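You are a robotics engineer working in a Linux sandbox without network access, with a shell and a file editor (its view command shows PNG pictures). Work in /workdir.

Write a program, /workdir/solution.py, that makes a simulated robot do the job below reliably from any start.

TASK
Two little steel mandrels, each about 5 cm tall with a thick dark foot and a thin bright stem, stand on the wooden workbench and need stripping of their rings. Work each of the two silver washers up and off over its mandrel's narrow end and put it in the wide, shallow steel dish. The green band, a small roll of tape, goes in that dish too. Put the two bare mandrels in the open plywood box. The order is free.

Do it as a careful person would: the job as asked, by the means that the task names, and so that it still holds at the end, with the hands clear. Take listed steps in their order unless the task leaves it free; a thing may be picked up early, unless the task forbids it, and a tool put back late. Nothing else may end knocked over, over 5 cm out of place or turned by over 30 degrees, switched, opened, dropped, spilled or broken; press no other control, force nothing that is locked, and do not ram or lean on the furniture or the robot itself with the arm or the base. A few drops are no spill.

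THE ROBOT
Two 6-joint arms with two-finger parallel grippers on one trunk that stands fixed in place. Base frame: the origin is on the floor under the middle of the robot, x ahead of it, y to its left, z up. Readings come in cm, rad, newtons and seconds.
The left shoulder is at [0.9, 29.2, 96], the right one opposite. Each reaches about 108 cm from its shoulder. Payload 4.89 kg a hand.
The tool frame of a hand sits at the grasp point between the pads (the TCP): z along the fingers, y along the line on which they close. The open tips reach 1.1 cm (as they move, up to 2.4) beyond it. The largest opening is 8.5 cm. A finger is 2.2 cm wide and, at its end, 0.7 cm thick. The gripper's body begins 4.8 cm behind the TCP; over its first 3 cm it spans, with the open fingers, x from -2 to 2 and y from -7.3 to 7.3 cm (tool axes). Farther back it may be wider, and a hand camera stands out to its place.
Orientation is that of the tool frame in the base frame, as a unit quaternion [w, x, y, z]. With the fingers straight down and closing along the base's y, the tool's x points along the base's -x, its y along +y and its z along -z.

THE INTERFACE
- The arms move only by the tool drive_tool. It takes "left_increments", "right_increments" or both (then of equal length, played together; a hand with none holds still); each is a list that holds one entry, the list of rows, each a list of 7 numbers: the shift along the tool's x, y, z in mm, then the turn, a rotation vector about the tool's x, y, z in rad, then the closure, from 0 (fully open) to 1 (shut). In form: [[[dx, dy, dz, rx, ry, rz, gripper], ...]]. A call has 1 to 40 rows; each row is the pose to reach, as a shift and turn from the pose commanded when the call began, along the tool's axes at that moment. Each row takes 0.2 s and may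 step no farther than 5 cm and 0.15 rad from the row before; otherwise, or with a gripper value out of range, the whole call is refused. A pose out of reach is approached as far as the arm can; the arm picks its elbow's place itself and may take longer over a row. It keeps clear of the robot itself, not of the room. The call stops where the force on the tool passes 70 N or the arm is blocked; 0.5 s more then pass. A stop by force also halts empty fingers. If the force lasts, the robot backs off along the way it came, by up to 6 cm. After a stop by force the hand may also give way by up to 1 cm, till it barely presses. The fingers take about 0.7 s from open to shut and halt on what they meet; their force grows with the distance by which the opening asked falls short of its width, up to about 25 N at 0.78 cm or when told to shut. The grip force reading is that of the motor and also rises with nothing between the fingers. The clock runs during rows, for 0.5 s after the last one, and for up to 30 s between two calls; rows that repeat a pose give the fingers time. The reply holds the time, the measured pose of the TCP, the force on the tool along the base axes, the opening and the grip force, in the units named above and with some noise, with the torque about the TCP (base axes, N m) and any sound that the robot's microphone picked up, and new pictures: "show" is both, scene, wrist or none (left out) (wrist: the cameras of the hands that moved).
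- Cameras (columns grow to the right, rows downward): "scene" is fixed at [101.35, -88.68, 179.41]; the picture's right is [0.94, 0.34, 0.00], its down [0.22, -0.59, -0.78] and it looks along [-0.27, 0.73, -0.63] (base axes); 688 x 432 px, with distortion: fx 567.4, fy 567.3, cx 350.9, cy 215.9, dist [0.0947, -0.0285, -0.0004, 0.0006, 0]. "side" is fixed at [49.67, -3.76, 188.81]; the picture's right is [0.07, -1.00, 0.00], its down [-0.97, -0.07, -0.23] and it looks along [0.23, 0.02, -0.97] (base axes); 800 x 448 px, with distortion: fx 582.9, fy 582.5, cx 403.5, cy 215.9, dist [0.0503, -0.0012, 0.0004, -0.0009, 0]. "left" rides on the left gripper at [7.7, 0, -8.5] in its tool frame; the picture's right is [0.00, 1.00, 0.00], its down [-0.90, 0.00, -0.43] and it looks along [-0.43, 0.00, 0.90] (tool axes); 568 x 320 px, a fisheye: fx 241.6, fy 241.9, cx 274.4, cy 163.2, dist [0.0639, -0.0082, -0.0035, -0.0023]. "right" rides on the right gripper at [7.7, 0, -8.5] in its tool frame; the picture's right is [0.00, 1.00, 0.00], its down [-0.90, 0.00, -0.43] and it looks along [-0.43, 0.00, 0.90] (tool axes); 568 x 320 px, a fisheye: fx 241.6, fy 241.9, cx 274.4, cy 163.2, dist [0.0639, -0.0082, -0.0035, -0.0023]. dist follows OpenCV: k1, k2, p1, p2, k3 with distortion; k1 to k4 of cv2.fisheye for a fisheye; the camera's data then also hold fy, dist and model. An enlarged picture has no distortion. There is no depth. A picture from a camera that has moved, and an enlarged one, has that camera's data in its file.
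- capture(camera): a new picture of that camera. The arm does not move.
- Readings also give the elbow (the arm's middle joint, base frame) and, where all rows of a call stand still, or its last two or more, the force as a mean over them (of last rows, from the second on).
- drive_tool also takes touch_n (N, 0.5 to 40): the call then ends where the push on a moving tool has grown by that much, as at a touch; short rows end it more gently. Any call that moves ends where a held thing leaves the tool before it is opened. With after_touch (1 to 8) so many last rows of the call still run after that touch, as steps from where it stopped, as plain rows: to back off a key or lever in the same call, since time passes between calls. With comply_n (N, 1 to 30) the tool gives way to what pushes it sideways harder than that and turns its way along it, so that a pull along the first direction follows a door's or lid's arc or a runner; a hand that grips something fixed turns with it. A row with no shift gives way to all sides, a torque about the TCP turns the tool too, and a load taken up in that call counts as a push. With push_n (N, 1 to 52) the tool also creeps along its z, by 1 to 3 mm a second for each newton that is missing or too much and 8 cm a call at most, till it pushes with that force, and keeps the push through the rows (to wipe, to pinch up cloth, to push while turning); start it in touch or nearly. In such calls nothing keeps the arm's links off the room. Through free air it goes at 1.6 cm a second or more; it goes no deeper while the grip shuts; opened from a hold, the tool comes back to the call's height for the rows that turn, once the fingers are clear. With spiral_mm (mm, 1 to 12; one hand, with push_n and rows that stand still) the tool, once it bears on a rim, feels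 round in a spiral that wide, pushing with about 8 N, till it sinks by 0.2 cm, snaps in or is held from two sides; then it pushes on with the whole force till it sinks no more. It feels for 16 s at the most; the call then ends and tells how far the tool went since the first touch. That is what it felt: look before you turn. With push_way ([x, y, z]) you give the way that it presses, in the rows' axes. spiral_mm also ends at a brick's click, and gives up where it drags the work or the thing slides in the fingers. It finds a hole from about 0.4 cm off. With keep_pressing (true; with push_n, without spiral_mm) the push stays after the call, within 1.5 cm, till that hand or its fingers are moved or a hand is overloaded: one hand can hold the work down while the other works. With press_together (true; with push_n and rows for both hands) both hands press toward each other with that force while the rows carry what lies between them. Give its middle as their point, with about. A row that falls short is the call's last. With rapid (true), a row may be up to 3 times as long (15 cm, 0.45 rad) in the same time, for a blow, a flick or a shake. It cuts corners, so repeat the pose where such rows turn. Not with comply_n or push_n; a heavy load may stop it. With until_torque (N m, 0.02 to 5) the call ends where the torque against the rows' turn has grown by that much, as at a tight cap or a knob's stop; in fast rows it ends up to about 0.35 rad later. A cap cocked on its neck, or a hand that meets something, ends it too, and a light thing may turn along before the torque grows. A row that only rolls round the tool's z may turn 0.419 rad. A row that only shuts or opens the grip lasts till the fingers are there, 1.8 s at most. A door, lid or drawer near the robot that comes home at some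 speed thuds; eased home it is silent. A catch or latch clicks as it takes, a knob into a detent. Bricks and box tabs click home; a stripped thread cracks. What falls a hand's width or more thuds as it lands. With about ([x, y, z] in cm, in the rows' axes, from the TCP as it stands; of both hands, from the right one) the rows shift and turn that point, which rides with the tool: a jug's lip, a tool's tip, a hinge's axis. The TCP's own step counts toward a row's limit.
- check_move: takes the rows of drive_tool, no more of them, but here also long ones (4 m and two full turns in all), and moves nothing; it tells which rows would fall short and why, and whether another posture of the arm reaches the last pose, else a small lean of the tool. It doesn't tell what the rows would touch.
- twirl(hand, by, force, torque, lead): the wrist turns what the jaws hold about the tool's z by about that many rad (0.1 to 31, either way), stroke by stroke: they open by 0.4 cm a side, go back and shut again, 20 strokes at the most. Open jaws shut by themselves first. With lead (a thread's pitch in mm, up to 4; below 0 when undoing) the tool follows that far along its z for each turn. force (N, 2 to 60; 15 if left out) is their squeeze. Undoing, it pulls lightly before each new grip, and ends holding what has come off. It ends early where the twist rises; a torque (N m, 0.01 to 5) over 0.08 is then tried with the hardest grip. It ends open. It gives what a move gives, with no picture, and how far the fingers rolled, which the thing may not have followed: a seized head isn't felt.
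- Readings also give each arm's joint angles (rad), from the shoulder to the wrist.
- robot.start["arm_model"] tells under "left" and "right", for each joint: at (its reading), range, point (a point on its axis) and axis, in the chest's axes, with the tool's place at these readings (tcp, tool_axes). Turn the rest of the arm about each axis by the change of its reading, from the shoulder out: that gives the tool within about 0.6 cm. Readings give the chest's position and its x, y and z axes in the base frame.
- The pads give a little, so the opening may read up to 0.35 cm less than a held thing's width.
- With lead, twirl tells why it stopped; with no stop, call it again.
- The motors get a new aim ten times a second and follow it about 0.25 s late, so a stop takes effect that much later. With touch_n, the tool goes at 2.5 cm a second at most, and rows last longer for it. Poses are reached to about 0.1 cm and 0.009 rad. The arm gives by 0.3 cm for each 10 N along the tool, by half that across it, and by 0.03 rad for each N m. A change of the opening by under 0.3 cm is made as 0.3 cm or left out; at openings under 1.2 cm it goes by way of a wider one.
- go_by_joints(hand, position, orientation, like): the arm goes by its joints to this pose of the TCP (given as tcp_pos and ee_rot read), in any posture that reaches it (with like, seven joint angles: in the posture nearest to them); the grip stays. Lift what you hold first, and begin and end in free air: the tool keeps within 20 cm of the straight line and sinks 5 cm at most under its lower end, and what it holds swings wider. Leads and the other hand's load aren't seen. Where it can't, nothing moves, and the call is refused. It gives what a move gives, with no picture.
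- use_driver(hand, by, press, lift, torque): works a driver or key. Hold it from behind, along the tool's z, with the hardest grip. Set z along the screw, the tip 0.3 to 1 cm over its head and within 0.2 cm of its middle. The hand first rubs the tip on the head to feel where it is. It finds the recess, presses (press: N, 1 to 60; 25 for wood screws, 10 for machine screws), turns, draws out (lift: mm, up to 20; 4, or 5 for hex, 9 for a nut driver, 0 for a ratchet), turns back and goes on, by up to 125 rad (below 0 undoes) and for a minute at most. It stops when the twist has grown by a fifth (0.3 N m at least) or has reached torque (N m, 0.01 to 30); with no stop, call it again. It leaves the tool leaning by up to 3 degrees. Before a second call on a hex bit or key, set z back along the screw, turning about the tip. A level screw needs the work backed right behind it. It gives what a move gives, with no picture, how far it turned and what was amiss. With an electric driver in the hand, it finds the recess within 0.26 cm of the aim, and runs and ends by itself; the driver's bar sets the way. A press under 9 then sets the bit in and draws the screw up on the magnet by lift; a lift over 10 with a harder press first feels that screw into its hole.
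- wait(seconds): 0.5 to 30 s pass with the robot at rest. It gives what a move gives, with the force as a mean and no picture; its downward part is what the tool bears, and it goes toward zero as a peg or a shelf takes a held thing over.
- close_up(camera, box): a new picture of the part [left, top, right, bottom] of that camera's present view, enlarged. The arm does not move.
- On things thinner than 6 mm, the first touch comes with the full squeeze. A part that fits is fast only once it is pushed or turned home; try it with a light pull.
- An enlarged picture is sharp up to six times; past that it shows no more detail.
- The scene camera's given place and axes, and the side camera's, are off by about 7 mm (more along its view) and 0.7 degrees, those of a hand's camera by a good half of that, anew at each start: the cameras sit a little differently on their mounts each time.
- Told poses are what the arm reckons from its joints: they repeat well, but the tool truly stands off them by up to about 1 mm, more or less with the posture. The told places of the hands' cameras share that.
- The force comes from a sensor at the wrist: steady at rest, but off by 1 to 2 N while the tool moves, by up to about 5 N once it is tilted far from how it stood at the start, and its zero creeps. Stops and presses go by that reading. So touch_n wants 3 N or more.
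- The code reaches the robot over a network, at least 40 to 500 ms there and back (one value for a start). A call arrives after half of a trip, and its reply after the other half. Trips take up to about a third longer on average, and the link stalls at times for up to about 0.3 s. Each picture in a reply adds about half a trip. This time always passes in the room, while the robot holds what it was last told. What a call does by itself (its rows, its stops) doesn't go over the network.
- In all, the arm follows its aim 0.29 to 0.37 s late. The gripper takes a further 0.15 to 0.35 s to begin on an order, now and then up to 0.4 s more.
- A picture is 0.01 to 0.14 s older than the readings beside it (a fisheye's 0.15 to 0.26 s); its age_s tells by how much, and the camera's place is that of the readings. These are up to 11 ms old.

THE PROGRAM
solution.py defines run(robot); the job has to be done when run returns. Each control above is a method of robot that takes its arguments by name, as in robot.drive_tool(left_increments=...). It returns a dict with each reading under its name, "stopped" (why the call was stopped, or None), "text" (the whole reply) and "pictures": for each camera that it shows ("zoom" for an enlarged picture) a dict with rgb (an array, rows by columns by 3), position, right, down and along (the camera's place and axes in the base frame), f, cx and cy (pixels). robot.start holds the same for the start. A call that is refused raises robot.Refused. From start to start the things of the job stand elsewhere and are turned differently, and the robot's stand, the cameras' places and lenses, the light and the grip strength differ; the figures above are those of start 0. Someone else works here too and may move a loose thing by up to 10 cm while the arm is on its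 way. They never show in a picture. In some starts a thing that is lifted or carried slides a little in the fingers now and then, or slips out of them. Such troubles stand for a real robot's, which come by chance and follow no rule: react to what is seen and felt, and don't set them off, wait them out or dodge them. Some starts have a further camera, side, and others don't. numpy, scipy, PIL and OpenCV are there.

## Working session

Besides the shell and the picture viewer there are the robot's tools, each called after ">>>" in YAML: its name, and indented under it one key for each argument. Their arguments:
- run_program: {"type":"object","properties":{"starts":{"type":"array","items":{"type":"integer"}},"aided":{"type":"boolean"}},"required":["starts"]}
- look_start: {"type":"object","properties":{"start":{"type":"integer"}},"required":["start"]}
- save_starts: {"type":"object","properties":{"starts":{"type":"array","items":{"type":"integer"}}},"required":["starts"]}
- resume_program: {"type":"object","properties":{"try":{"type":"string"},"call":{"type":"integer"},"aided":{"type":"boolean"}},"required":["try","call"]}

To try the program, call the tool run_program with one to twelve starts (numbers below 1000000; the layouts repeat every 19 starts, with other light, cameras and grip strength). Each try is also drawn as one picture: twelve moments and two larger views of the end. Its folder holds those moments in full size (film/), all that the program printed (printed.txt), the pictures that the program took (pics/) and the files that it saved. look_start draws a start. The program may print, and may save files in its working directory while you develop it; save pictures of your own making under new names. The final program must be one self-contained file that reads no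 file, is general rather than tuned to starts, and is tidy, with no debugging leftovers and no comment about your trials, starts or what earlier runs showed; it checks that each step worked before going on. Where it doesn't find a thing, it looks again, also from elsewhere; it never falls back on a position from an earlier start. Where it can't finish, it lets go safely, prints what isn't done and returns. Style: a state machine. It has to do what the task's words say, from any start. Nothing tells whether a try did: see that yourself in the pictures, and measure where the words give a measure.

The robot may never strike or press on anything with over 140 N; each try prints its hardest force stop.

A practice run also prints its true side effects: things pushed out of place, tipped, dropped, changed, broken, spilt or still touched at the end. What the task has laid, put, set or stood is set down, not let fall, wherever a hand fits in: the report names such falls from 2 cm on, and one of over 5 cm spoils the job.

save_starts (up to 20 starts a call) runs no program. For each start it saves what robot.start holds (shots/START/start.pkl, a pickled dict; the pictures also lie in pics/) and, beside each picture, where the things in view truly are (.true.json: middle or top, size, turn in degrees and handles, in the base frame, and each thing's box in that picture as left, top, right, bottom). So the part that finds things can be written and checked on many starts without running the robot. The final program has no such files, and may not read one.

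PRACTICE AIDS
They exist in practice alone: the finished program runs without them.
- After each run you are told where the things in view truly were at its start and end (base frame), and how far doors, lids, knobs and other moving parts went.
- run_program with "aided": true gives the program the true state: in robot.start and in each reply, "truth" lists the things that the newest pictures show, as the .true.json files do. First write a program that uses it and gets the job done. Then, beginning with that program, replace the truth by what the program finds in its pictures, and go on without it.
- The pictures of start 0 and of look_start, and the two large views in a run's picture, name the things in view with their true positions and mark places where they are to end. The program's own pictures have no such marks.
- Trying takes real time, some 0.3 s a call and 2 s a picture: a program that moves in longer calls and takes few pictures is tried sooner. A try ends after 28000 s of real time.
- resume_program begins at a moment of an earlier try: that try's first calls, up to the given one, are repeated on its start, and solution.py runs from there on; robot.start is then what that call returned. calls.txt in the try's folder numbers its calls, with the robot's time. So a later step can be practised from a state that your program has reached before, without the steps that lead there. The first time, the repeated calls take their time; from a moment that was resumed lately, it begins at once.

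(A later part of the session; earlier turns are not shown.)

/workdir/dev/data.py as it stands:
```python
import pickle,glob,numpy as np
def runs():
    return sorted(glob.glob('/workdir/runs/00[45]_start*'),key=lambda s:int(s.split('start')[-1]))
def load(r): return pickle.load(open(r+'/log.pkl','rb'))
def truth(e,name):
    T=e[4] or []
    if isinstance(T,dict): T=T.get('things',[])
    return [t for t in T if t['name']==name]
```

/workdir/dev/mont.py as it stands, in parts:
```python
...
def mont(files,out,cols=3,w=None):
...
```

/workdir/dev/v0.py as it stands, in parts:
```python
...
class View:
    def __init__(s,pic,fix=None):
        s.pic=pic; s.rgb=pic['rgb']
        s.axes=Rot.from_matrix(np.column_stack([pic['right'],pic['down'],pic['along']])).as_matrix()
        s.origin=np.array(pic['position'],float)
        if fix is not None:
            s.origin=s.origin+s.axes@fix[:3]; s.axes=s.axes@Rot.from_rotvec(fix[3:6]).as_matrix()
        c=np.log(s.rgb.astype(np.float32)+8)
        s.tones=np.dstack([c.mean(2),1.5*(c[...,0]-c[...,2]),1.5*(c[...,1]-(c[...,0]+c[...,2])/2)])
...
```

View /workdir/view/a.png

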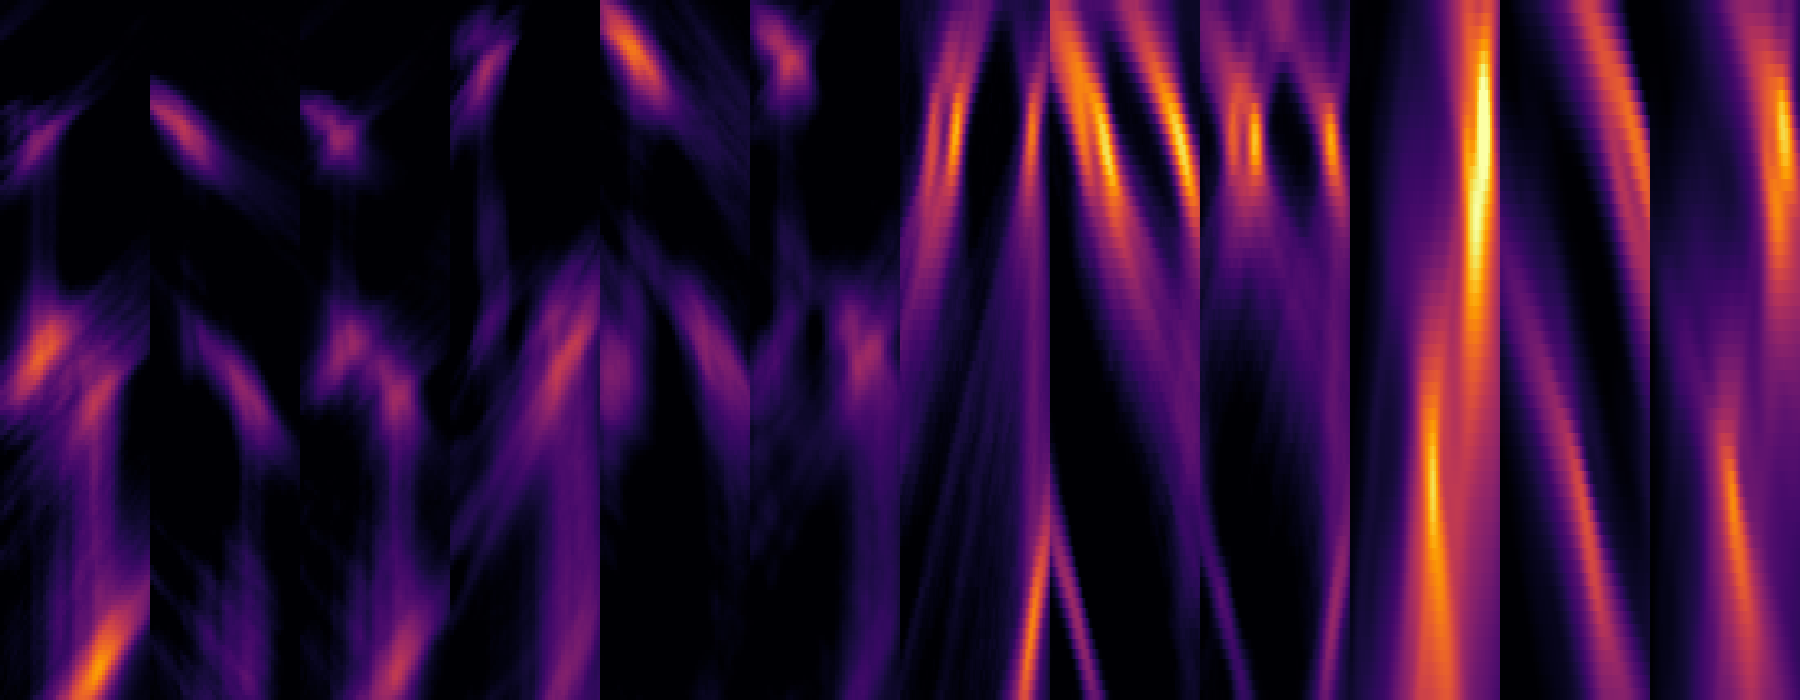

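```bash
cd /workdir; cat > dev/src/00_head.py <<'E'
"""Strip two mandrels: washers and tape go in the steel dish, the bare mandrels in the plywood box.

Everything is found with the hands' cameras, by matching simple models of the things against
the edges and colours of a picture. Lengths are in cm and angles in rad, in the base frame.
"""
from dataclasses import dataclass, field, replace
from enum import Enum, auto
from itertools import product

import cv2
import numpy as np
from scipy.optimize import least_squares
from scipy.spatial.transform import Rotation

UP = np.array([0.0, 0.0, 1.0])


def unit(vectors):
    return vectors / (np.linalg.norm(vectors, axis=-1, keepdims=True) + 1e-12)


def turn(vector):
    return Rotation.from_rotvec(vector).as_matrix()


def apart(a, b):
    """Distance between two points as seen from above."""
    return np.hypot(a[0] - b[0], a[1] - b[1])


def ramp(values, low, high):
    return np.clip((values - low) / (high - low), 0, 1)


E
cat > dev/src/10_shapes.py <<'E'
# ---------------------------------------------------------------- what the things look like

STEEL, GREEN, DARK, WOOD = range(4)


def ring(radius, height):
    """Points on a level circle; each row holds a point and the edge's direction there."""
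    angles = np.linspace(0, 2 * np.pi, int(np.clip(24 * radius, 12, 48)), endpoint=False)
    cos, sin, zero = np.cos(angles), np.sin(angles), 0 * angles
    return np.column_stack([radius * cos, radius * sin, zero + height, -sin, cos, zero])


def line(start, end, count):
    """Points on a straight edge, in the same form."""
    along = unit(np.subtract(end, start))
    return np.hstack([np.linspace(start, end, count), np.tile(along, (count, 1))])


def rectangle(half_x, half_y, height):
    corners = [(half_x, half_y, height), (-half_x, half_y, height),
               (-half_x, -half_y, height), (half_x, -half_y, height)]
    return np.vstack([line(corners[k - 1], corners[k], 14)[1:-1] for k in range(4)])


class Shape:
    """Edges and coloured patches of a thing, about the middle of its underside.

    A turned part also has a profile of (radius, height), which gives it an outline and lets it
    hide its own far side. `lying` lays such a part on its side, along x.
    """

    def __init__(self, edges, patches, grain, profile=(), bore=0.0, lying=False):
        self.grain, self.profile, self.bore, self.lying = grain, profile, bore, lying
        self.frame, self.origin = np.eye(3), np.zeros(3)
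        if lying:
            radius, foot = max(profile)
            self.frame, self.origin = turn([0, np.pi / 2, 0]), np.array([-foot / 2, 0, radius])
        self.edges = np.vstack(edges)
        self.spots = np.vstack([points[:, :3] for _, points in patches] or [np.zeros((0, 3))])
        self.colours = np.array([colour for colour, points in patches for _ in points], int)
        self.points = self.edges[:, :3] @ self.frame.T + self.origin
        self.middle = (self.points.min(0) + self.points.max(0)) / 2

    def in_sight(self, points, eye):
        if not self.profile:
            return np.ones(len(points), bool)
        radii, heights = np.transpose(self.profile)
        path = points[:, None] + np.geomspace(0.1, 5, 16)[:, None] * unit(eye - points)[:, None]
        radius = np.hypot(path[..., 0], path[..., 1])
        skin = np.interp(path[..., 2], heights, radii, left=0, right=0)
        return ~((radius < skin - 0.02) & (radius > self.bore)).any(1)

    def marks(self, eye):
        """Edge points, edge directions, colour spots and their colours that show from eye."""
        eye = (eye - self.origin) @ self.frame
        side = unit(np.cross(UP, eye))
        edges = [self.edges]
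        for (radius, low), (other, high) in zip(self.profile, self.profile[1:]):
            if radius == other:
                count = int(1 + 6 * (high - low) * np.linalg.norm(np.cross(UP, unit(eye))))
                edges += [line(s * radius * side + low * UP, s * radius * side + high * UP, count)
                          for s in (-1, 1)]
        edges = np.vstack(edges)
        edges = edges[self.in_sight(edges[:, :3], eye)]
        seen = self.in_sight(self.spots, eye)
        return (edges[:, :3] @ self.frame.T + self.origin, edges[:, 3:] @ self.frame.T,
                self.spots[seen] @ self.frame.T + self.origin, self.colours[seen])


def mandrel_shape(radius, foot_colour, lying):
    foot, top, stem = 3 * radius, 5.5 * radius, 0.44
    profile = [(radius - 0.1, 0), (radius, 0.15), (radius, foot - 0.3), (radius - 0.18, foot),
               (stem, foot), (stem, top - 0.18), (stem - 0.11, top)]
    if lying:
        edges = [ring(*profile[k]) for k in (0, 3, 6)]
        patches = [(foot_colour, line((-radius, 0, 0.4), (-radius, 0, foot - 0.5), 8)),
                   (STEEL, line((-stem, 0, foot + 0.4), (-stem, 0, top - 0.4), 8))]
    else:
        edges = [ring(*profile[k]) for k in (1, 2, 4, 5, 6)]
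        patches = [(STEEL, ring(0.15, top)), (foot_colour, ring(radius - 0.2, foot))]
    return Shape(edges, patches, 0.08, profile, lying=lying)


def pad_shape(width):
    """The two finger pads as their own camera sees them, in the tool frame."""
    inner = width / 2 + 0.04
    seam, outer, tip = inner + 0.16, inner + 0.68, tip_reach(width) - 0.24
    root = tip - 3.49
    sides = [((1.1, seam, tip - 0.1), (1.1, seam, root + 0.1), 14),
             ((1.1, outer, tip - 0.1), (1.1, outer, root + 0.1), 14),
             ((-1.12, inner, tip - 0.5), (-1.12, inner, root + 0.1), 14),
             ((1.1, inner + 0.1, tip), (1.1, outer - 0.05, tip), 10),
             ((1.1, seam + 0.05, root), (1.1, outer - 0.05, root), 10),
             ((-1.12, inner + 0.03, root), (-1.12, seam + 0.1, root), 6)]
    return Shape([line(np.multiply(a, [1, s, 1]), np.multiply(b, [1, s, 1]), count)
                  for a, b, count in sides for s in (-1, 1)], [], 0.04)


WASHER_RADIUS, WASHER_HEIGHT = 1.2, 0.26
TAPE_RADIUS, TAPE_BORE, TAPE_HEIGHT = 3.12, 1.74, 1.88
DISH_FLOOR, DISH_FLOOR_RADIUS = 1.35, 6.0
BOX_FLOOR, BOX_INSIDE, BOX_HEIGHT = 0.5, np.array([9.9, 8.15]), 6.3

WASHER = Shape([ring(WASHER_RADIUS, WASHER_HEIGHT), ring(0.63, WASHER_HEIGHT)],
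               [(STEEL, ring(0.92, WASHER_HEIGHT))], 0.08)
TAPE = Shape([ring(TAPE_RADIUS, 0), *(ring(r, TAPE_HEIGHT) for r in (TAPE_RADIUS, 2.07, TAPE_BORE))],
             [(GREEN, ring(2.6, TAPE_HEIGHT))], 0.1,
             [(TAPE_RADIUS, 0), (TAPE_RADIUS, TAPE_HEIGHT)], TAPE_BORE)
STANDING = [mandrel_shape(0.8, DARK, False), mandrel_shape(0.9, STEEL, False)]
LYING = [mandrel_shape(0.8, DARK, True), mandrel_shape(0.9, STEEL, True)]
DISH = Shape([ring(7.5, 4.1)], [(STEEL, ring(6.5, 4.1)), (STEEL, ring(4.5, 4.1))], 0.25)
BOX = Shape([rectangle(*BOX_INSIDE, BOX_HEIGHT), rectangle(*BOX_INSIDE + 0.6, BOX_HEIGHT)],
            [(WOOD, rectangle(*BOX_INSIDE + 0.3, BOX_HEIGHT))], 0.3)


@dataclass(eq=False)
class Thing:
    """A shape at a place; score tells how well a picture bears that out, from 0 to 1."""
    shape: Shape
    place: np.ndarray
    axes: np.ndarray = field(default_factory=lambda: np.eye(3))
    score: float = 0.0

    @property
    def points(self):
        return self.shape.points @ self.axes.T + self.place

    @property
    def middle(self):
        return self.axes @ self.shape.middle + self.place

    def marks(self, eye):
        edges, directions, spots, colours = self.shape.marks((eye - self.place) @ self.axes)
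        return (edges @ self.axes.T + self.place, directions @ self.axes.T,
                spots @ self.axes.T + self.place, colours)


E
cat > dev/src/20_vision.py <<'E'
# ---------------------------------------------------------------- finding them in pictures

def sample(image, pixels):
    pixels = pixels.astype(np.float32)
    return cv2.remap(image, pixels[..., 0], pixels[..., 1], cv2.INTER_LINEAR,
                     borderMode=cv2.BORDER_REPLICATE)


def blur(image, sigma):
    return cv2.GaussianBlur(image, (0, 0), sigma)


class View:
    """A picture from a hand's camera, as log tones: brightness, warmth and greenness."""

    def __init__(self, picture, camera, hand=None):
        told = Rotation.from_matrix(
            np.column_stack([picture['right'], picture['down'], picture['along']])).as_matrix()
        self.picture, self.camera, self.hand = picture, camera, hand
        self.eye = picture['position'] + told @ camera.shift
        self.axes = told @ camera.twist
        self.size = np.array(picture['rgb'].shape[1::-1])
        red, green, blue = np.log(picture['rgb'].astype(np.float32) + 4).transpose(2, 0, 1)
        self.tones = np.dstack([(red + green + blue) / 3, red - blue, green - (red + blue) / 2])

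    def project(self, points):
        lens = self.picture
        x, y, z = np.moveaxis((points - self.eye) @ self.axes, -1, 0)
        if lens.get('model') == 'fisheye':
            radius = np.hypot(x, y) + 1e-9
            angle = np.arctan2(radius, z)
            scale = angle * np.polyval([*lens['dist'][::-1], 1], angle ** 2) / radius
        else:
            scale = 1 / np.maximum(z, 1e-3)
        return np.stack([lens['cx'] + lens['f'] * scale * x,
                         lens['cy'] + lens.get('fy', lens['f']) * scale * y], -1)

    def shows(self, points):
        """Which points lie in the picture, and not behind the camera's own hand."""
        pixels = self.project(points)
        shown = ((pixels > 2) & (pixels < self.size - 3)).all(-1)
        shown &= unit(points - self.eye) @ self.axes[:, 2] > np.cos(1.05)
        if self.hand is not None:
            tcp, axes, width = self.hand
            eye, ray = (self.eye - tcp) @ axes, (points - self.eye) @ axes
            crossing = eye + ray * (eye[0] - 1.2) / np.maximum(-ray[..., :1], 1e-6)
            behind_tips = tip_reach(width) - crossing[..., 2]
            shown &= (behind_tips < 0) | (abs(crossing[..., 1]) > width / 2 + 1.2 + behind_tips)
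        return shown

    def from_above(self, xs, ys, height):
        """The tones on a level grid, and which of its cells the picture shows."""
        grid = np.stack(np.broadcast_arrays(xs[:, None], ys[None, :], height), -1)
        pixels_per_cell = (xs[1] - xs[0]) * self.picture['f'] / (self.eye[2] - height)
        tones = blur(self.tones, max(0.3, 0.4 * pixels_per_cell))
        return sample(tones, self.project(grid)), self.shows(grid)

    def colours(self, tones):
        """How much each cell looks like STEEL, GREEN, DARK and WOOD, judged against the bench."""
        light, warmth, greenness = np.moveaxis(tones - self.camera.wood, -1, 0)
        green, dark, cool = ramp(greenness, 0.15, 0.3), ramp(-light, 0.8, 1.2), ramp(-warmth, 0.1, 0.25)
        return np.stack([cool * (1 - green) * ramp(light, -1.5, -1.1), green, dark, 1 - cool])


@dataclass
class Camera:
    """How a hand's camera truly sits against its told place, and the bench's tones in it."""
    shift: np.ndarray = field(default_factory=lambda: np.zeros(3))
    twist: np.ndarray = field(default_factory=lambda: np.eye(3))
    wood: np.ndarray = field(default_factory=lambda: np.zeros(3))


def edge_field(tones):
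    """Edges as complex numbers: near 1 in size where clear, at twice the angle of their normal."""
    soft = blur(tones, 0.8)
    slope = (cv2.Sobel(soft, -1, 0, 1) + 1j * cv2.Sobel(soft, -1, 1, 0)) / 8
    square, power = (slope ** 2).sum(2), (abs(slope) ** 2).sum(2)
    return (blur(square.real, 1.2) + 1j * blur(square.imag, 1.2)) / (blur(power, 1.2) + 0.02 ** 2)


def scan(view, guesses, span):
    """Slide the guesses over the bench by up to span; gives the matches, best first."""
    eye, level = view.eye, guesses[0].middle[2]
    step = max(guesses[0].shape.grain, (eye[2] - level) / view.picture['f'])
    cell = step / 2
    shifts = step * np.arange(-int(span / step), int(span / step) + 1)

    def flatten(points):
        gain = (eye[2] - level) / (eye[2] - points[:, 2:])
        return eye[:2] + (points - eye)[:, :2] * gain, gain

    flat, gain = flatten(np.vstack([guess.points for guess in guesses]))
    corner = (flat - span * gain).min(0) - 1
    xs, ys = map(np.arange, corner, (flat + span * gain).max(0) + 1, (cell, cell))
    tones, shown = view.from_above(xs, ys, level)
    edges, colours = edge_field(tones) * shown, view.colours(tones) * shown

    def cells(points, dx, dy):
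        flat, gain = flatten(points)
        rows = np.rint((flat[:, :1] + gain * dx - corner[0]) / cell).astype(int)
        columns = np.rint((flat[:, 1:] + gain * dy - corner[1]) / cell).astype(int)
        return rows[:, :, None] * len(ys) + columns[:, None, :]

    def visible(index):
        return np.maximum(shown.take(index).sum(0), 0.5 * len(index))

    def match(guess, dx, dy):
        aside = np.array([dx.mean(), dy.mean(), 0])
        points, directions, spots, wanted = guess.marks(eye - aside)
        normals = np.cross(points + aside - eye, directions)[:, :2] @ [1, 1j]
        index = cells(points, dx, dy)
        agreement = np.tensordot(normals.conj() / (normals + 1e-9), edges.take(index), 1).real
        score = agreement / visible(index)
        if len(spots):
            index = cells(spots, dx, dy)
            score *= colours.take(index + wanted[:, None, None] * shown.size).sum(0) / visible(index)
        return score

    matches = []
    tiles = np.array_split(shifts, 1 + int(10 * span / np.linalg.norm(guesses[0].middle - eye)))
    for dx, dy in product(tiles, tiles):
        if shown.take(cells(guesses[0].points, dx[[0, -1]], dy[[0, -1]])).any():
            for guess in guesses:
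                score = match(guess, dx, dy)
                i, j = np.unravel_index(score.argmax(), score.shape)
                matches.append(replace(guess, place=guess.place + [dx[i], dy[j], 0], score=score[i, j]))
    return sorted(matches, key=lambda thing: -thing.score)


def snap(view, thing, pivot, spread):
    """Shift a thing and turn it about pivot till its edges lie on those of the picture.

    spread holds how far it may be off: three shifts and three turns.
    """
    points, directions, _, _ = thing.marks(view.eye)
    shown = view.shows(points)
    points, directions = points[shown], directions[shown]
    soft, change = blur(view.tones, 0.8), np.zeros(6)
    grain = thing.shape.grain * view.picture['f'] / np.linalg.norm(thing.middle - view.eye)

    def pixels(change, points=points):
        return view.project((points - pivot) @ turn(change[3:]).T + pivot + change[:3])

    for reach in np.maximum(grain * np.array([1.5, 0.8, 0.5]), 2):
        here = pixels(change)
        normals = unit(pixels(change, points + 0.01 * directions) - here) @ [[0, 1], [-1, 0]]
        offsets = np.arange(-reach, reach + 0.1, 0.25)
        across = here[:, None] + offsets[:, None] * normals[:, None]
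        contrast = np.linalg.norm(sample(soft, across + normals[:, None] / 2)
                                  - sample(soft, across - normals[:, None] / 2), axis=2)
        best = np.arange(len(here)), np.argmax(contrast * np.exp(-0.5 * (offsets / reach) ** 2), 1)
        goals, weights = across[best], ramp(contrast[best], 0, 0.05)

        def misses(change):
            return np.r_[weights * ((pixels(change) - goals) * normals).sum(1), 0.5 * change / spread]

        change = least_squares(misses, change, loss='soft_l1', f_scale=0.5, x_scale=spread, max_nfev=12).x
    twist = turn(change[3:])
    return replace(thing, place=twist @ (thing.place - pivot) + pivot + change[:3], axes=twist @ thing.axes)


def measure_camera(view, tcp, axes, width):
    """Where a camera truly sits, from a picture of its own pads; None if they don't match."""
    pads, fits = pad_shape(width), []
    guesses = [Thing(pads, tcp + rise * UP, axes) for rise in np.arange(-2, 2.01, 0.1)]
    for match in scan(view, guesses, 1.8)[:5]:
        fit = snap(view, match, view.eye, np.array([0.5, 0.5, 0.5, 0.002, 0.002, 0.002]))
        fits += scan(view, [fit], 0)
    best = max(fits, key=lambda fit: fit.score)
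    if best.score < 0.45:
        return None
    undo = axes @ best.axes.T
    eye = undo @ (view.eye - best.place) + tcp
    return Camera((eye - view.eye) @ view.axes, view.axes.T @ undo @ view.axes)


def bench_height(views, middle):
    """The level, below two views of the bench near middle, at which they agree best."""
    xs, ys = (np.arange(-30, 30, 0.25) + value for value in middle[:2])

    def agreement(height):
        (a, shown_a), (b, shown_b) = (view.from_above(xs, ys, height) for view in views)
        a, b = (np.tanh(20 * (blur(t[..., 0], 1) - blur(t[..., 0], 4))) for t in (a, b))
        both = shown_a & shown_b
        return (a * b)[both].sum() / (both.sum() + 2000)

    rough = max(min(view.eye[2] for view in views) - np.arange(20, 70, 0.75), key=agreement)
    return max(rough + np.arange(-0.8, 0.81, 0.1), key=agreement)


def bench_tones(view, middle):
    """The usual tones of the bench round middle."""
    xs, ys = (np.arange(-20, 20, 0.5) + value for value in middle[:2])
    tones, shown = view.from_above(xs, ys, middle[2])
    tones = tones[shown]
    return np.median(tones[tones[:, 0] > np.median(tones[:, 0])], axis=0)


E
cat > dev/src/05_hand.py <<'E'
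def tip_reach(width):
    """How far the fingertips stand beyond the TCP at an opening."""
    return np.sqrt(5.75 ** 2 - (width / 2 - 0.57) ** 2) - 3.3


E
cat > dev/lib.py <<'E'
import glob,sys
sys.path.insert(0,'/workdir/dev')
exec(compile(''.join(open(f).read() for f in sorted(glob.glob('/workdir/dev/src/*.py'))),'sol','exec'))
from data import *; from base1 import pose as rpose; from mont import mont
import time
np.set_printoptions(precision=2,suppress=True,linewidth=200)
def allruns(): return sorted(glob.glob('/workdir/runs/00[456]_start*'),key=lambda s:int(s.split('start')[-1]))
def mkview(e,cam,mask=True):
    h=e[1]; return View(e[2],cam,(*rpose(e[3],h),e[3][h+'_width']) if mask else None)
def draw(view,things,col=(0,0,255),scale=1):
    im=cv2.resize(view.picture['rgb'][:,:,::-1],None,fx=scale,fy=scale,interpolation=cv2.INTER_CUBIC)
    for t in things:
        P,_,S,_=t.marks(view.eye)
        for u in view.project(P): cv2.circle(im,tuple(np.round((u+.5)*scale-.5).astype(int)),1,col,-1)
        for u in view.project(S): cv2.circle(im,tuple(np.round((u+.5)*scale-.5).astype(int)),1,(255,255,0),-1)
        u=view.project(t.middle)*scale; cv2.putText(im,'%.2f'%t.score,(int(u[0])+10,int(u[1])),0,0.6,(0,255,255),2)
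    return im
E
cat > dev/t1.py <<'E'
from lib import *
import lib
C={}; rows=[]; t0=time.time(); ws=[]
for r in allruns():
    L=load(r)
    for e in L:
        if e[0]=='fing4':
            h=e[1]; v=mkview(e,Camera(),False); p,R=rpose(e[3],h); ws.append(e[3][h+'_width'])
            c=measure_camera(v,p,R,e[3][h+'_width'] if len(sys.argv)<2 else 3.8)
            if c is None: print('fail',r,h); continue
            undo=v.axes@c.twist@v.axes.T
            sc=scan(mkview(e,c,False),[Thing(pad_shape(3.8),p,R)],0)[0].score
            C[r,h]=c; rows.append(np.r_[c.shift,Rotation.from_matrix(c.twist).as_rotvec()*100,sc])
    for e in L:
        if e[0] in('survey','survey4'):
            C[r,e[1]].wood=bench_tones(mkview(e,C[r,e[1]]),np.array([72,e[3][e[1]+'_tcp_pos'][1],88]))
rows=np.array(rows); print(rows.mean(0),rows.std(0),np.sort(rows[:,-1])[:6],(time.time()-t0)/len(rows),np.mean(ws),np.std(ws))
W=np.array([c.wood for c in C.values()]); print(W.min(0),W.max(0))
pickle.dump({k:(c.shift,c.twist,c.wood) for k,c in C.items()},open('/workdir/dev/cams.pkl','wb'))
out={}
for r in runs():
    L=load(r)
    for i,e in enumerate(L):
        if e[0] in ('hover washer0z','hover washer1z','near washer0z','near washer1z'):
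            W=sorted(truth(L[i-1],'washer'),key=lambda t:np.linalg.norm(np.array(t['centre'])[:2]-np.array(e[3]['right_tcp_pos'])[:2]))[0]
            c=np.array(W['centre']); c[2]=90.7 if c[2]>90.7 else 90.4
            v=mkview(e,C[r,'right'])
            m=scan(v,[Thing(WASHER,np.array([c[0],c[1],88+z])) for z in (0,1.88,2.4,2.7)],2)[0]
            f=snap(v,m,m.middle,np.array([1,1,1,.03,.03,.001])); s=scan(v,[f],0)[0].score
            out.setdefault(e[0],[]).append(np.r_[f.place-c,m.score,s])
for k,v in out.items():
    v=np.array(v); print(k,len(v),'mean',v.mean(0),'sd',v.std(0),'max',abs(v[:,:3]).max(0),'minq',v[:,-1].min().round(2))
E
cd dev; python t1.py 1 > /tmp/o1 & python t1.py > /tmp/o0; wait; cat /tmp/o0 /tmp/o1
```

```text
[ 0.03  0.02 -0.06  0.45 -0.    0.    0.83] [0.23 0.21 0.58 0.42 0.39 0.42 0.03] [0.75 0.76 0.77 0.78 0.78 0.78] 2.3803351759910583 3.809833333333334 0.026299028287921425
[ 4.98  0.28 -0.01] [5.41 0.5  0.06]
hover washer0z 22 mean [-0.14 -0.06  0.11  0.69  0.67] sd [0.05 0.05 0.07 0.05 0.06] max [0.22 0.16 0.23] minq 0.56
near washer0z 22 mean [-0.13 -0.05  0.14  0.84  0.8 ] sd [0.05 0.05 0.07 0.06 0.06] max [0.22 0.16 0.23] minq 0.56
hover washer1z 22 mean [-0.06  0.01 -0.12  0.75  0.75] sd [0.05 0.04 0.06 0.07 0.07] max [0.15 0.09 0.22] minq 0.56
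near washer1z 22 mean [-0.04  0.01 -0.03  0.94  0.87] sd [0.05 0.04 0.06 0.04 0.08] max [0.15 0.1  0.15] minq 0.71
[ 0.03  0.03 -0.05  0.53 -0.    0.01  0.83] [0.23 0.21 0.58 0.43 0.38 0.42 0.03] [0.74 0.75 0.76 0.77 0.78 0.78] 2.316516331831614 3.809833333333334 0.026299028287921425
[ 4.98  0.28 -0.01] [5.41 0.5  0.06]
hover washer0z 22 mean [-0.14 -0.06  0.11  0.69  0.67] sd [0.06 0.05 0.07 0.05 0.06] max [0.24 0.18 0.24] minq 0.56
near washer0z 22 mean [-0.13 -0.05  0.14  0.84  0.8 ] sd [0.05 0.05 0.09 0.06 0.06] max [0.22 0.17 0.28] minq 0.55
hover washer1z 22 mean [-0.06  0.01 -0.12  0.75  0.75] sd [0.04 0.04 0.05 0.07 0.07] max [0.15 0.1  0.23] minq 0.56
near washer1z 22 mean [-0.04  0.01 -0.03  0.93  0.88] sd [0.05 0.04 0.07 0.04 0.07] max [0.15 0.1  0.15] minq 0.71
```

```bash
cd /workdir/dev; cat >> lib.py <<'E'
def cams():
    return {k:Camera(*v) for k,v in pickle.load(open('/workdir/dev/cams.pkl','rb')).items()}
E
cat > t2.py <<'E'
from lib import *
C=cams(); res=[]
for r in runs()[:12]:
    L=load(r)
    for i,e in enumerate(L):
        if e[0] in ('hover washer0z','hover washer1z','near washer0z','near washer1z'):
            W=sorted(truth(L[i-1],'washer'),key=lambda t:np.linalg.norm(np.array(t['centre'])[:2]-np.array(e[3]['right_tcp_pos'])[:2]))[0]
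            c=np.array(W['centre']); c[2]=90.7 if c[2]>90.7 else 90.4
            v=mkview(e,C[r,'right'])
            m=scan(v,[Thing(WASHER,np.array([c[0],c[1],88+z])) for z in (0,1.88,2.4,2.7)],2)[0]
            f=snap(v,m,m.middle,np.array([1,1,1,.03,.03,.001])); f=scan(v,[f],0)[0]
            res.append((f.score-m.score,draw(v,[f]),m.place-c,f.place-c,f.axes[:,2]))
res.sort(key=lambda t:t[0])
for t in res[:6]: print(round(t[0],2),t[2:])
mont([t[1][120:520,84:484] for t in res[:6]],'../view/a.png',3)
E
python t2.py
```

```text
-0.17 (array([ 0.16,  0.  , -0.52]), array([ 0.02, -0.01, -0.06]), array([-0.03, -0.02,  1.  ]))
-0.17 (array([ 0.16,  0.08, -0.52]), array([-0.09,  0.1 ,  0.09]), array([-0.04, -0.03,  1.  ]))
-0.13 (array([ 0.4 ,  0.16, -0.82]), array([-0.07,  0.01,  0.21]), array([-0.  , -0.02,  1.  ]))
-0.11 (array([ 0.08,  0.  , -0.52]), array([-0.09, -0.01, -0.07]), array([-0.04, -0.02,  1.  ]))
-0.11 (array([ 0.16,  0.  , -0.52]), array([-0.07,  0.01,  0.01]), array([-0.02, -0.02,  1.  ]))
-0.1 (array([ 0.08,  0.08, -0.52]), array([-0.09,  0.  , -0.02]), array([-0.04, -0.  ,  1.  ]))
```

View /workdir/view/a.png

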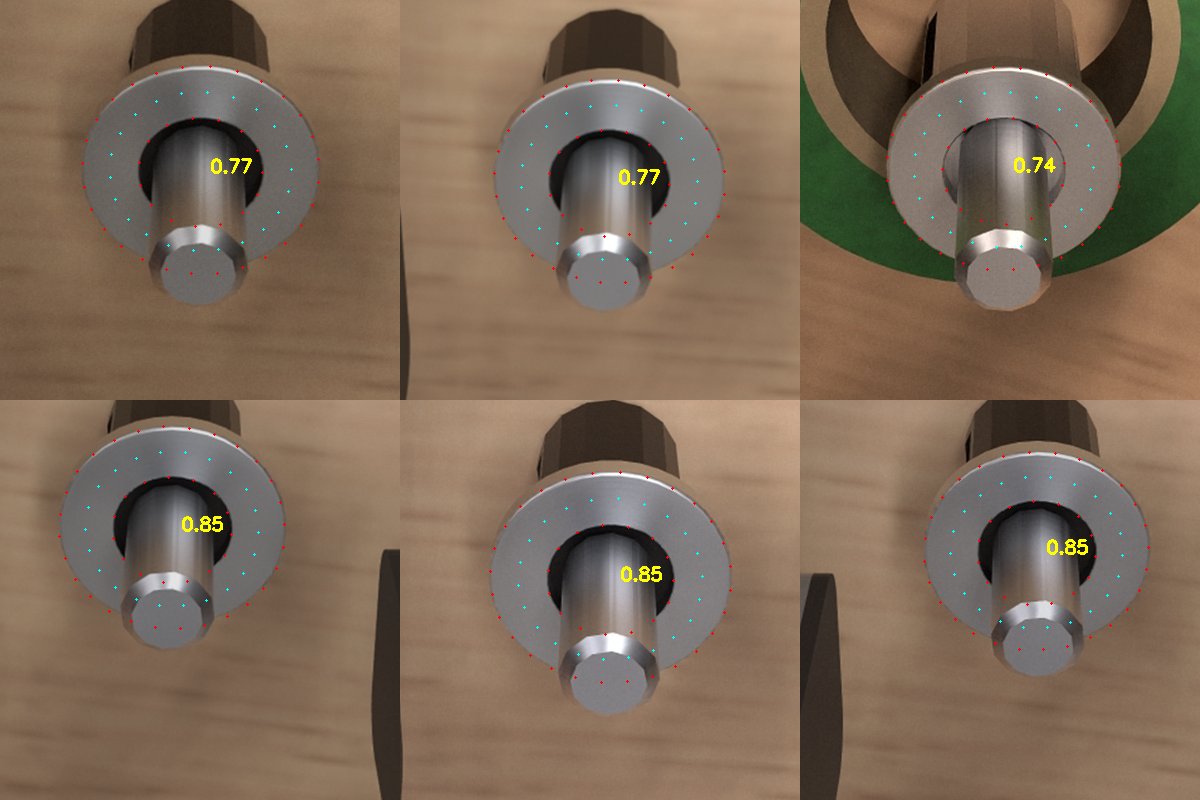

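```bash
cd /workdir/dev; sed -i "s/loss='soft_l1', f_scale=0.5, x_scale=spread, max_nfev=12/loss='cauchy', f_scale=reach \/ 5, x_scale=spread, max_nfev=12/" src/20_vision.py
cat > t3.py <<'E'
from lib import *
C=cams()
def distinct(ms,gap):
    out=[]
    for m in ms:
        if all(apart(m.place,o.place)>gap for o in out): out.append(m)
    return out
T={}
for r in allruns()[int(sys.argv[1])::2]:
    L=load(r); S=[e for e in L if e[0] in('survey','survey4')]
    vs=[mkview(e,C[r,e[1]]) for e in S]
    t0=time.time(); z=bench_height(vs,np.array([72,0,0])); T.setdefault('bench',[]).append(time.time()-t0)
    line_=f'{r[-7:]} z={z:.1f} '
    for e,v in zip(S,vs):
        c=np.array([80,3,88.])
        for nm,gs in (('washer',[Thing(WASHER,c+UP*2.5)]),('insulating tape',[Thing(TAPE,c)]),('steel parts dish',[Thing(DISH,c)]),('plywood box',[Thing(BOX,c,turn(a*UP)) for a in np.arange(0,np.pi,0.06)])):
            if nm=='washer' and e[1]=='left': continue
            t0=time.time(); ms=distinct(scan(v,gs,38),4)[:4]; T.setdefault(nm,[]).append(time.time()-t0)
            tr=truth(e,nm); good=[m for m in ms if any(apart(m.place,t['centre'])<1.5 for t in tr)]; bad=[m for m in ms if m not in good]
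            line_+=f"| {nm[:4]} {[round(float(m.score),2) for m in good]} x{bad[0].score:.2f} "
    print(line_)
print({k:round(np.mean(v),1) for k,v in T.items()})
E
python t3.py 1 > /tmp/o1 & python t3.py 0 > /tmp/o0; wait; cat /tmp/o0 /tmp/o1
```

```text
Still running in the background as job /tmp/bash_jobs.1000/320b0eb9dc88 (pid 2165).
```

```bash
cd /workdir/dev; uptime; free -m; ps aux --sort=-%cpu | head -5; cat /tmp/o0 /tmp/o1
```

```text
 11:57:01 up  1:12,  0 users,  load average: 4.32, 3.85, 2.39
               total        used        free      shared  buff/cache   available
Mem:            3984         639        2821          13         747        3344
Swap:              0           0           0
USER       PID %CPU %MEM    VSZ   RSS TTY      STAT START   TIME COMMAND
root         1  0.5  0.3  65664 13388 ?        S<Ll 10:44   0:23 /process_api --firecracker-init --addr 0.0.0.0:2024 --max-ws-buffer-size 32768 --block-local-connections --log-vsock-port 5002 --control-vsock-port 5001 --listen-vsock-port 2024 --tcp-readiness-only --auth-required
root       677  0.4  0.0      0     0 ?        I    10:44   0:18 [kdamond.0]
```

```bash
kill -- -$(cat /tmp/bash_jobs.1000/320b0eb9dc88/pid); cd /workdir/dev; cat > t4.py <<'E'
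from lib import *
import cProfile,pstats
C=cams(); r=allruns()[0]; L=load(r); S=[e for e in L if e[0] in('survey','survey4')]
vs=[mkview(e,C[r,e[1]]) for e in S]; v=vs[0]; c=np.array([80,3,88.])
pr=cProfile.Profile(); pr.enable()
t0=time.time(); print(bench_height(vs,np.array([72,0,0])),time.time()-t0)
for gs in ([Thing(WASHER,c+UP*2.5)],[Thing(BOX,c,turn(a*UP)) for a in np.arange(0,np.pi,0.06)]):
    t0=time.time(); m=scan(v,gs,38); print(len(m),m[0].place,m[0].score,time.time()-t0)
pr.disable(); pstats.Stats(pr).sort_stats('tottime').print_stats(8)
E
timeout 200 python t4.py | cut -c1-150; OPENBLAS_NUM_THREADS=1 timeout 200 python t4.py | head -3
```

```text
88.34340970705378 2.1487207412719727
62 [71.68 -7.87 90.5 ] 0.6084053867977602 0.7071025371551514
5141 [83.6 15.3 88. ] 0.9668308689828906 3.437296152114868
         1504375 function calls (1504201 primitive calls) in 6.293 seconds

   Ordered by: internal time
   List reduced from 184 to 8 due to restriction <8>

   ncalls  tottime  percall  cumtime  percall filename:lineno(function)
      340    0.821    0.002    1.189    0.003 sol:202(project)
    21033    0.676    0.000    0.676    0.000 {method 'take' of 'numpy.ndarray' objects}
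      170    0.564    0.003    1.551    0.009 sol:214(shows)
    31959    0.563    0.000    0.563    0.000 {method 'reduce' of 'numpy.ufunc' objects}
    10627    0.557    0.000    0.670    0.000 sol:274(cells)
      514    0.247    0.000    0.247    0.000 {GaussianBlur}
     5203    0.230    0.000    3.234    0.001 sol:283(match)


88.34340970705378 2.069161891937256
62 [71.68 -7.87 90.5 ] 0.6084053867977602 0.7026586532592773
5141 [83.6 15.3 88. ] 0.9668308689828906 3.2962310314178467
```

```bash
cd /workdir/dev; export OPENBLAS_NUM_THREADS=1; sed -i "s/agreement = np.tensordot(normals.conj() \/ (normals + 1e-9), edges.take(index), 1).real/agreement = np.einsum('n,nij->ij', normals.conj() \/ (normals + 1e-9), edges.take(index)).real/" src/20_vision.py
sed -i '1i import os; os.environ["OPENBLAS_NUM_THREADS"]="1"' lib.py; echo "cv2.setNumThreads(1)" >> lib.py
timeout 500 python t3.py 1 > /tmp/o1 & timeout 500 python t3.py 0 > /tmp/o0; wait; cat /tmp/o0 /tmp/o1 | sed 's/ | /|/g'
```

```text
_start1 z=88.3|wash [0.61, 0.56] x0.53|insu [0.82] x0.01|stee [] x0.57|plyw [0.97] x0.60|insu [0.87] x0.00|stee [0.69] x0.24|plyw [0.96] x0.60 
_start3 z=88.2|wash [0.56, 0.43] x0.30|insu [0.66] x0.02|stee [] x0.28|plyw [0.81] x0.63|insu [0.85] x0.01|stee [] x0.29|plyw [0.56] x0.55 
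_start5 z=88.1|wash [0.64, 0.62] x0.26|insu [0.83] x0.00|stee [] x0.27|plyw [0.97] x0.60|insu [0.89] x0.00|stee [0.76] x0.15|plyw [0.88] x0.55 
_start7 z=88.2|wash [0.67, 0.57] x0.25|insu [0.82] x0.01|stee [] x0.29|plyw [] x0.41|insu [0.9] x0.01|stee [0.79] x0.16|plyw [] x0.45 
_start9 z=88.3|wash [0.7, 0.62] x0.48|insu [0.84] x0.01|stee [] x0.53|plyw [0.92] x0.67|insu [0.86] x0.01|stee [0.71] x0.19|plyw [] x0.77 
start11 z=88.4|wash [0.65, 0.45] x0.22|insu [0.71] x0.02|stee [] x0.33|plyw [0.95] x0.57|insu [0.83] x0.01|stee [0.33] x0.32|plyw [0.95] x0.62 
start13 z=88.3|wash [0.67, 0.62] x0.19|insu [0.82] x0.00|stee [] x0.25|plyw [0.96] x0.58|insu [0.9] x0.00|stee [0.76] x0.19|plyw [0.97] x0.42 
start15 z=88.2|wash [0.63, 0.54] x0.18|insu [0.7] x0.00|stee [0.28] x0.27|plyw [0.94] x0.51|insu [0.92] x0.01|stee [0.48] x0.15|plyw [0.96] x0.66 
start17 z=87.8|wash [0.68, 0.62] x0.22|insu [0.84] x0.00|stee [] x0.28|plyw [] x0.51|insu [0.9] x0.00|stee [0.34] x0.18|plyw [] x0.44 
start19 z=88.3|wash [0.66, 0.64] x0.24|insu [0.82] x0.01|stee [] x0.28|plyw [0.88] x0.66|insu [0.89] x0.01|stee [0.68] x0.14|plyw [] x0.61 
start21 z=88.2|wash [0.64, 0.61] x0.16|insu [0.72] x0.00|stee [] x0.20|plyw [0.95] x0.52|insu [0.91] x0.01|stee [0.42] x0.17|plyw [0.95] x0.61 
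start23 z=88.2|wash [0.61, 0.52] x0.26|insu [0.67] x0.02|stee [] x0.29|plyw [] x0.42|insu [0.93] x0.01|stee [] x0.06|plyw [] x0.52 
start25 z=88.6|wash [0.65, 0.59] x0.22|insu [0.83] x0.01|stee [] x0.27|plyw [0.94] x0.46|insu [0.93] x0.01|stee [0.84] x0.15|plyw [0.94] x0.47 
start27 z=87.8|wash [0.65, 0.52] x0.55|insu [0.85] x0.01|stee [] x0.52|plyw [] x0.40|insu [0.94] x0.00|stee [0.56] x0.16|plyw [] x0.44 
start29 z=88.2|wash [0.51, 0.51] x0.26|insu [0.68] x0.03|stee [] x0.31|plyw [0.42] x0.43|insu [0.76] x0.01|stee [] x0.31|plyw [] x0.48 
{'bench': np.float64(1.5), 'washer': np.float64(0.7), 'insulating tape': np.float64(0.9), 'steel parts dish': np.float64(0.2), 'plywood box': np.float64(3.3)}
_start2 z=88.1|wash [0.65, 0.63] x0.17|insu [0.74] x0.00|stee [] x0.23|plyw [0.94] x0.51|insu [0.91] x0.01|stee [0.35] x0.13|plyw [0.95] x0.60 
_start4 z=87.8|wash [0.54, 0.54] x0.25|insu [0.67] x0.02|stee [] x0.29|plyw [] x0.42|insu [0.86] x0.01|stee [] x0.29|plyw [] x0.44 
_start6 z=88.5|wash [0.61, 0.6] x0.23|insu [0.8] x0.00|stee [] x0.27|plyw [0.94] x0.47|insu [0.9] x0.01|stee [0.71] x0.12|plyw [0.96] x0.43 
_start8 z=88.3|wash [0.63, 0.61] x0.49|insu [0.84] x0.01|stee [] x0.52|plyw [] x0.42|insu [0.86] x0.00|stee [0.51] x0.12|plyw [] x0.44 
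start10 z=88.1|wash [0.64, 0.48] x0.27|insu [0.69] x0.03|stee [] x0.31|plyw [0.42] x0.45|insu [0.84] x0.01|stee [] x0.19|plyw [] x0.53 
start12 z=88.2|wash [0.61, 0.6] x0.23|insu [0.81] x0.00|stee [] x0.31|plyw [0.95] x0.58|insu [0.88] x0.01|stee [0.64] x0.12|plyw [0.96] x0.58 
start14 z=87.8|wash [0.66, 0.61] x0.23|insu [0.81] x0.00|stee [] x0.25|plyw [0.86] x0.57|insu [0.9] x0.01|stee [0.4] x0.06|plyw [] x0.62 
start16 z=88.0|wash [0.6, 0.6] x0.25|insu [0.81] x0.01|stee [] x0.29|plyw [0.95] x0.55|insu [0.89] x0.03|stee [0.61] x0.11|plyw [0.95] x0.44 
start18 z=87.9|wash [0.72, 0.57] x0.21|insu [0.83] x0.00|stee [] x0.28|plyw [] x0.39|insu [0.91] x0.01|stee [0.81] x0.17|plyw [] x0.42 
start20 z=88.3|wash [0.67, 0.61] x0.56|insu [0.82] x0.01|stee [] x0.53|plyw [0.96] x0.59|insu [0.86] x0.00|stee [0.75] x0.17|plyw [0.96] x0.59 
start22 z=88.1|wash [0.56, 0.43] x0.23|insu [0.66] x0.02|stee [] x0.29|plyw [0.92] x0.68|insu [0.85] x0.01|stee [] x0.26|plyw [0.59] x0.55 
start24 z=88.0|wash [0.65, 0.6] x0.28|insu [0.82] x0.00|stee [] x0.30|plyw [0.97] x0.61|insu [0.75] x0.01|stee [0.7] x0.14|plyw [0.96] x0.60 
start26 z=87.8|wash [0.61, 0.6] x0.24|insu [0.79] x0.00|stee [] x0.27|plyw [] x0.40|insu [0.92] x0.01|stee [0.79] x0.18|plyw [] x0.45 
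start28 z=88.8|wash [0.68, 0.63] x0.47|insu [0.83] x0.02|stee [] x0.48|plyw [0.89] x0.65|insu [0.74] x0.00|stee [0.68] x0.23|plyw [] x0.88 
start30 z=88.1|wash [0.62, 0.49] x0.24|insu [0.71] x0.02|stee [] x0.30|plyw [0.95] x0.58|insu [0.72] x0.01|stee [] x0.32|plyw [0.97] x0.68 
{'bench': np.float64(1.6), 'washer': np.float64(0.7), 'insulating tape': np.float64(0.9), 'steel parts dish': np.float64(0.2), 'plywood box': np.float64(3.3)}
```

```bash
cd /workdir/dev; cat >> lib.py <<'E'
def distinct_(ms,gap):
    out=[]
    for m in ms:
        if all(apart(m.place,o.place)>gap for o in out): out.append(m)
    return out
E
cat > t5.py <<'E'
from lib import *
C=cams(); c=np.array([80,3,88.]); ims=[]
G=dict(w=[Thing(WASHER,c+UP*2.5)],d=[Thing(DISH,c)],b=[Thing(BOX,c,turn(a*UP)) for a in np.arange(0,np.pi,0.06)])
for n,h,k in ((28,'left','b'),(9,'left','b'),(27,'right','wd'),(22,'right','b')):
    r=[x for x in allruns() if x.endswith('start%d'%n)][0]; e=[e for e in load(r) if e[0] in('survey','survey4') and e[1]==h][0]; v=mkview(e,C[r,h])
    ms=sum([distinct_(scan(v,G[j],38),4)[:3 if j=='w' else 2] for j in k],[]); print([(m.place,round(m.score,2)) for m in ms],truth(e,'plywood box'))
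    ims.append(draw(v,ms,scale=1.5))
mont(ims,'../view/a.png',2)
E
python t5.py
```

```text
[(array([84.5, 19.5, 88. ]), np.float64(0.88)), (array([87.2, 22.5, 88. ]), np.float64(0.57))] [{'name': 'plywood box', 'centre': [87.2, 19.9, 91.1], 'size': [21.0, 17.5, 6.3], 'yaw': -41.0, 'tilt': 0, 'foot_top_z': [88.0, 94.3]}]
[(array([84.5, 19.8, 88. ]), np.float64(0.77)), (array([83. , 15.6, 88. ]), np.float64(0.42))] [{'name': 'plywood box', 'centre': [87.2, 19.9, 91.1], 'size': [21.0, 17.5, 6.3], 'yaw': -41.0, 'tilt': 0, 'foot_top_z': [88.0, 94.3]}]
[(array([71.54, -8.23, 90.5 ]), np.float64(0.65)), (array([66.92, 38.68, 90.5 ]), np.float64(0.55)), (array([ 71.54, -23.96,  90.5 ]), np.float64(0.52)), (array([62.5 , 40.25, 88.  ]), np.float64(0.52)), (array([50.75, 21.25, 88.  ]), np.float64(0.26))] [{'name': 'plywood box', 'centre': [101.8, 16.1, 91.1], 'size': [21.0, 17.5, 6.3], 'yaw': 120.0, 'tilt': 0, 'foot_top_z': [88.0, 94.3]}]
[(array([91.1, 28.8, 88. ]), np.float64(0.92)), (array([86.9, 21.3, 88. ]), np.float64(0.68))] [{'name': 'plywood box', 'centre': [91.5, 29.5, 91.1], 'size': [21.0, 17.5, 6.3], 'yaw': -132.0, 'tilt': 0, 'foot_top_z': [88.0, 94.3]}]
```

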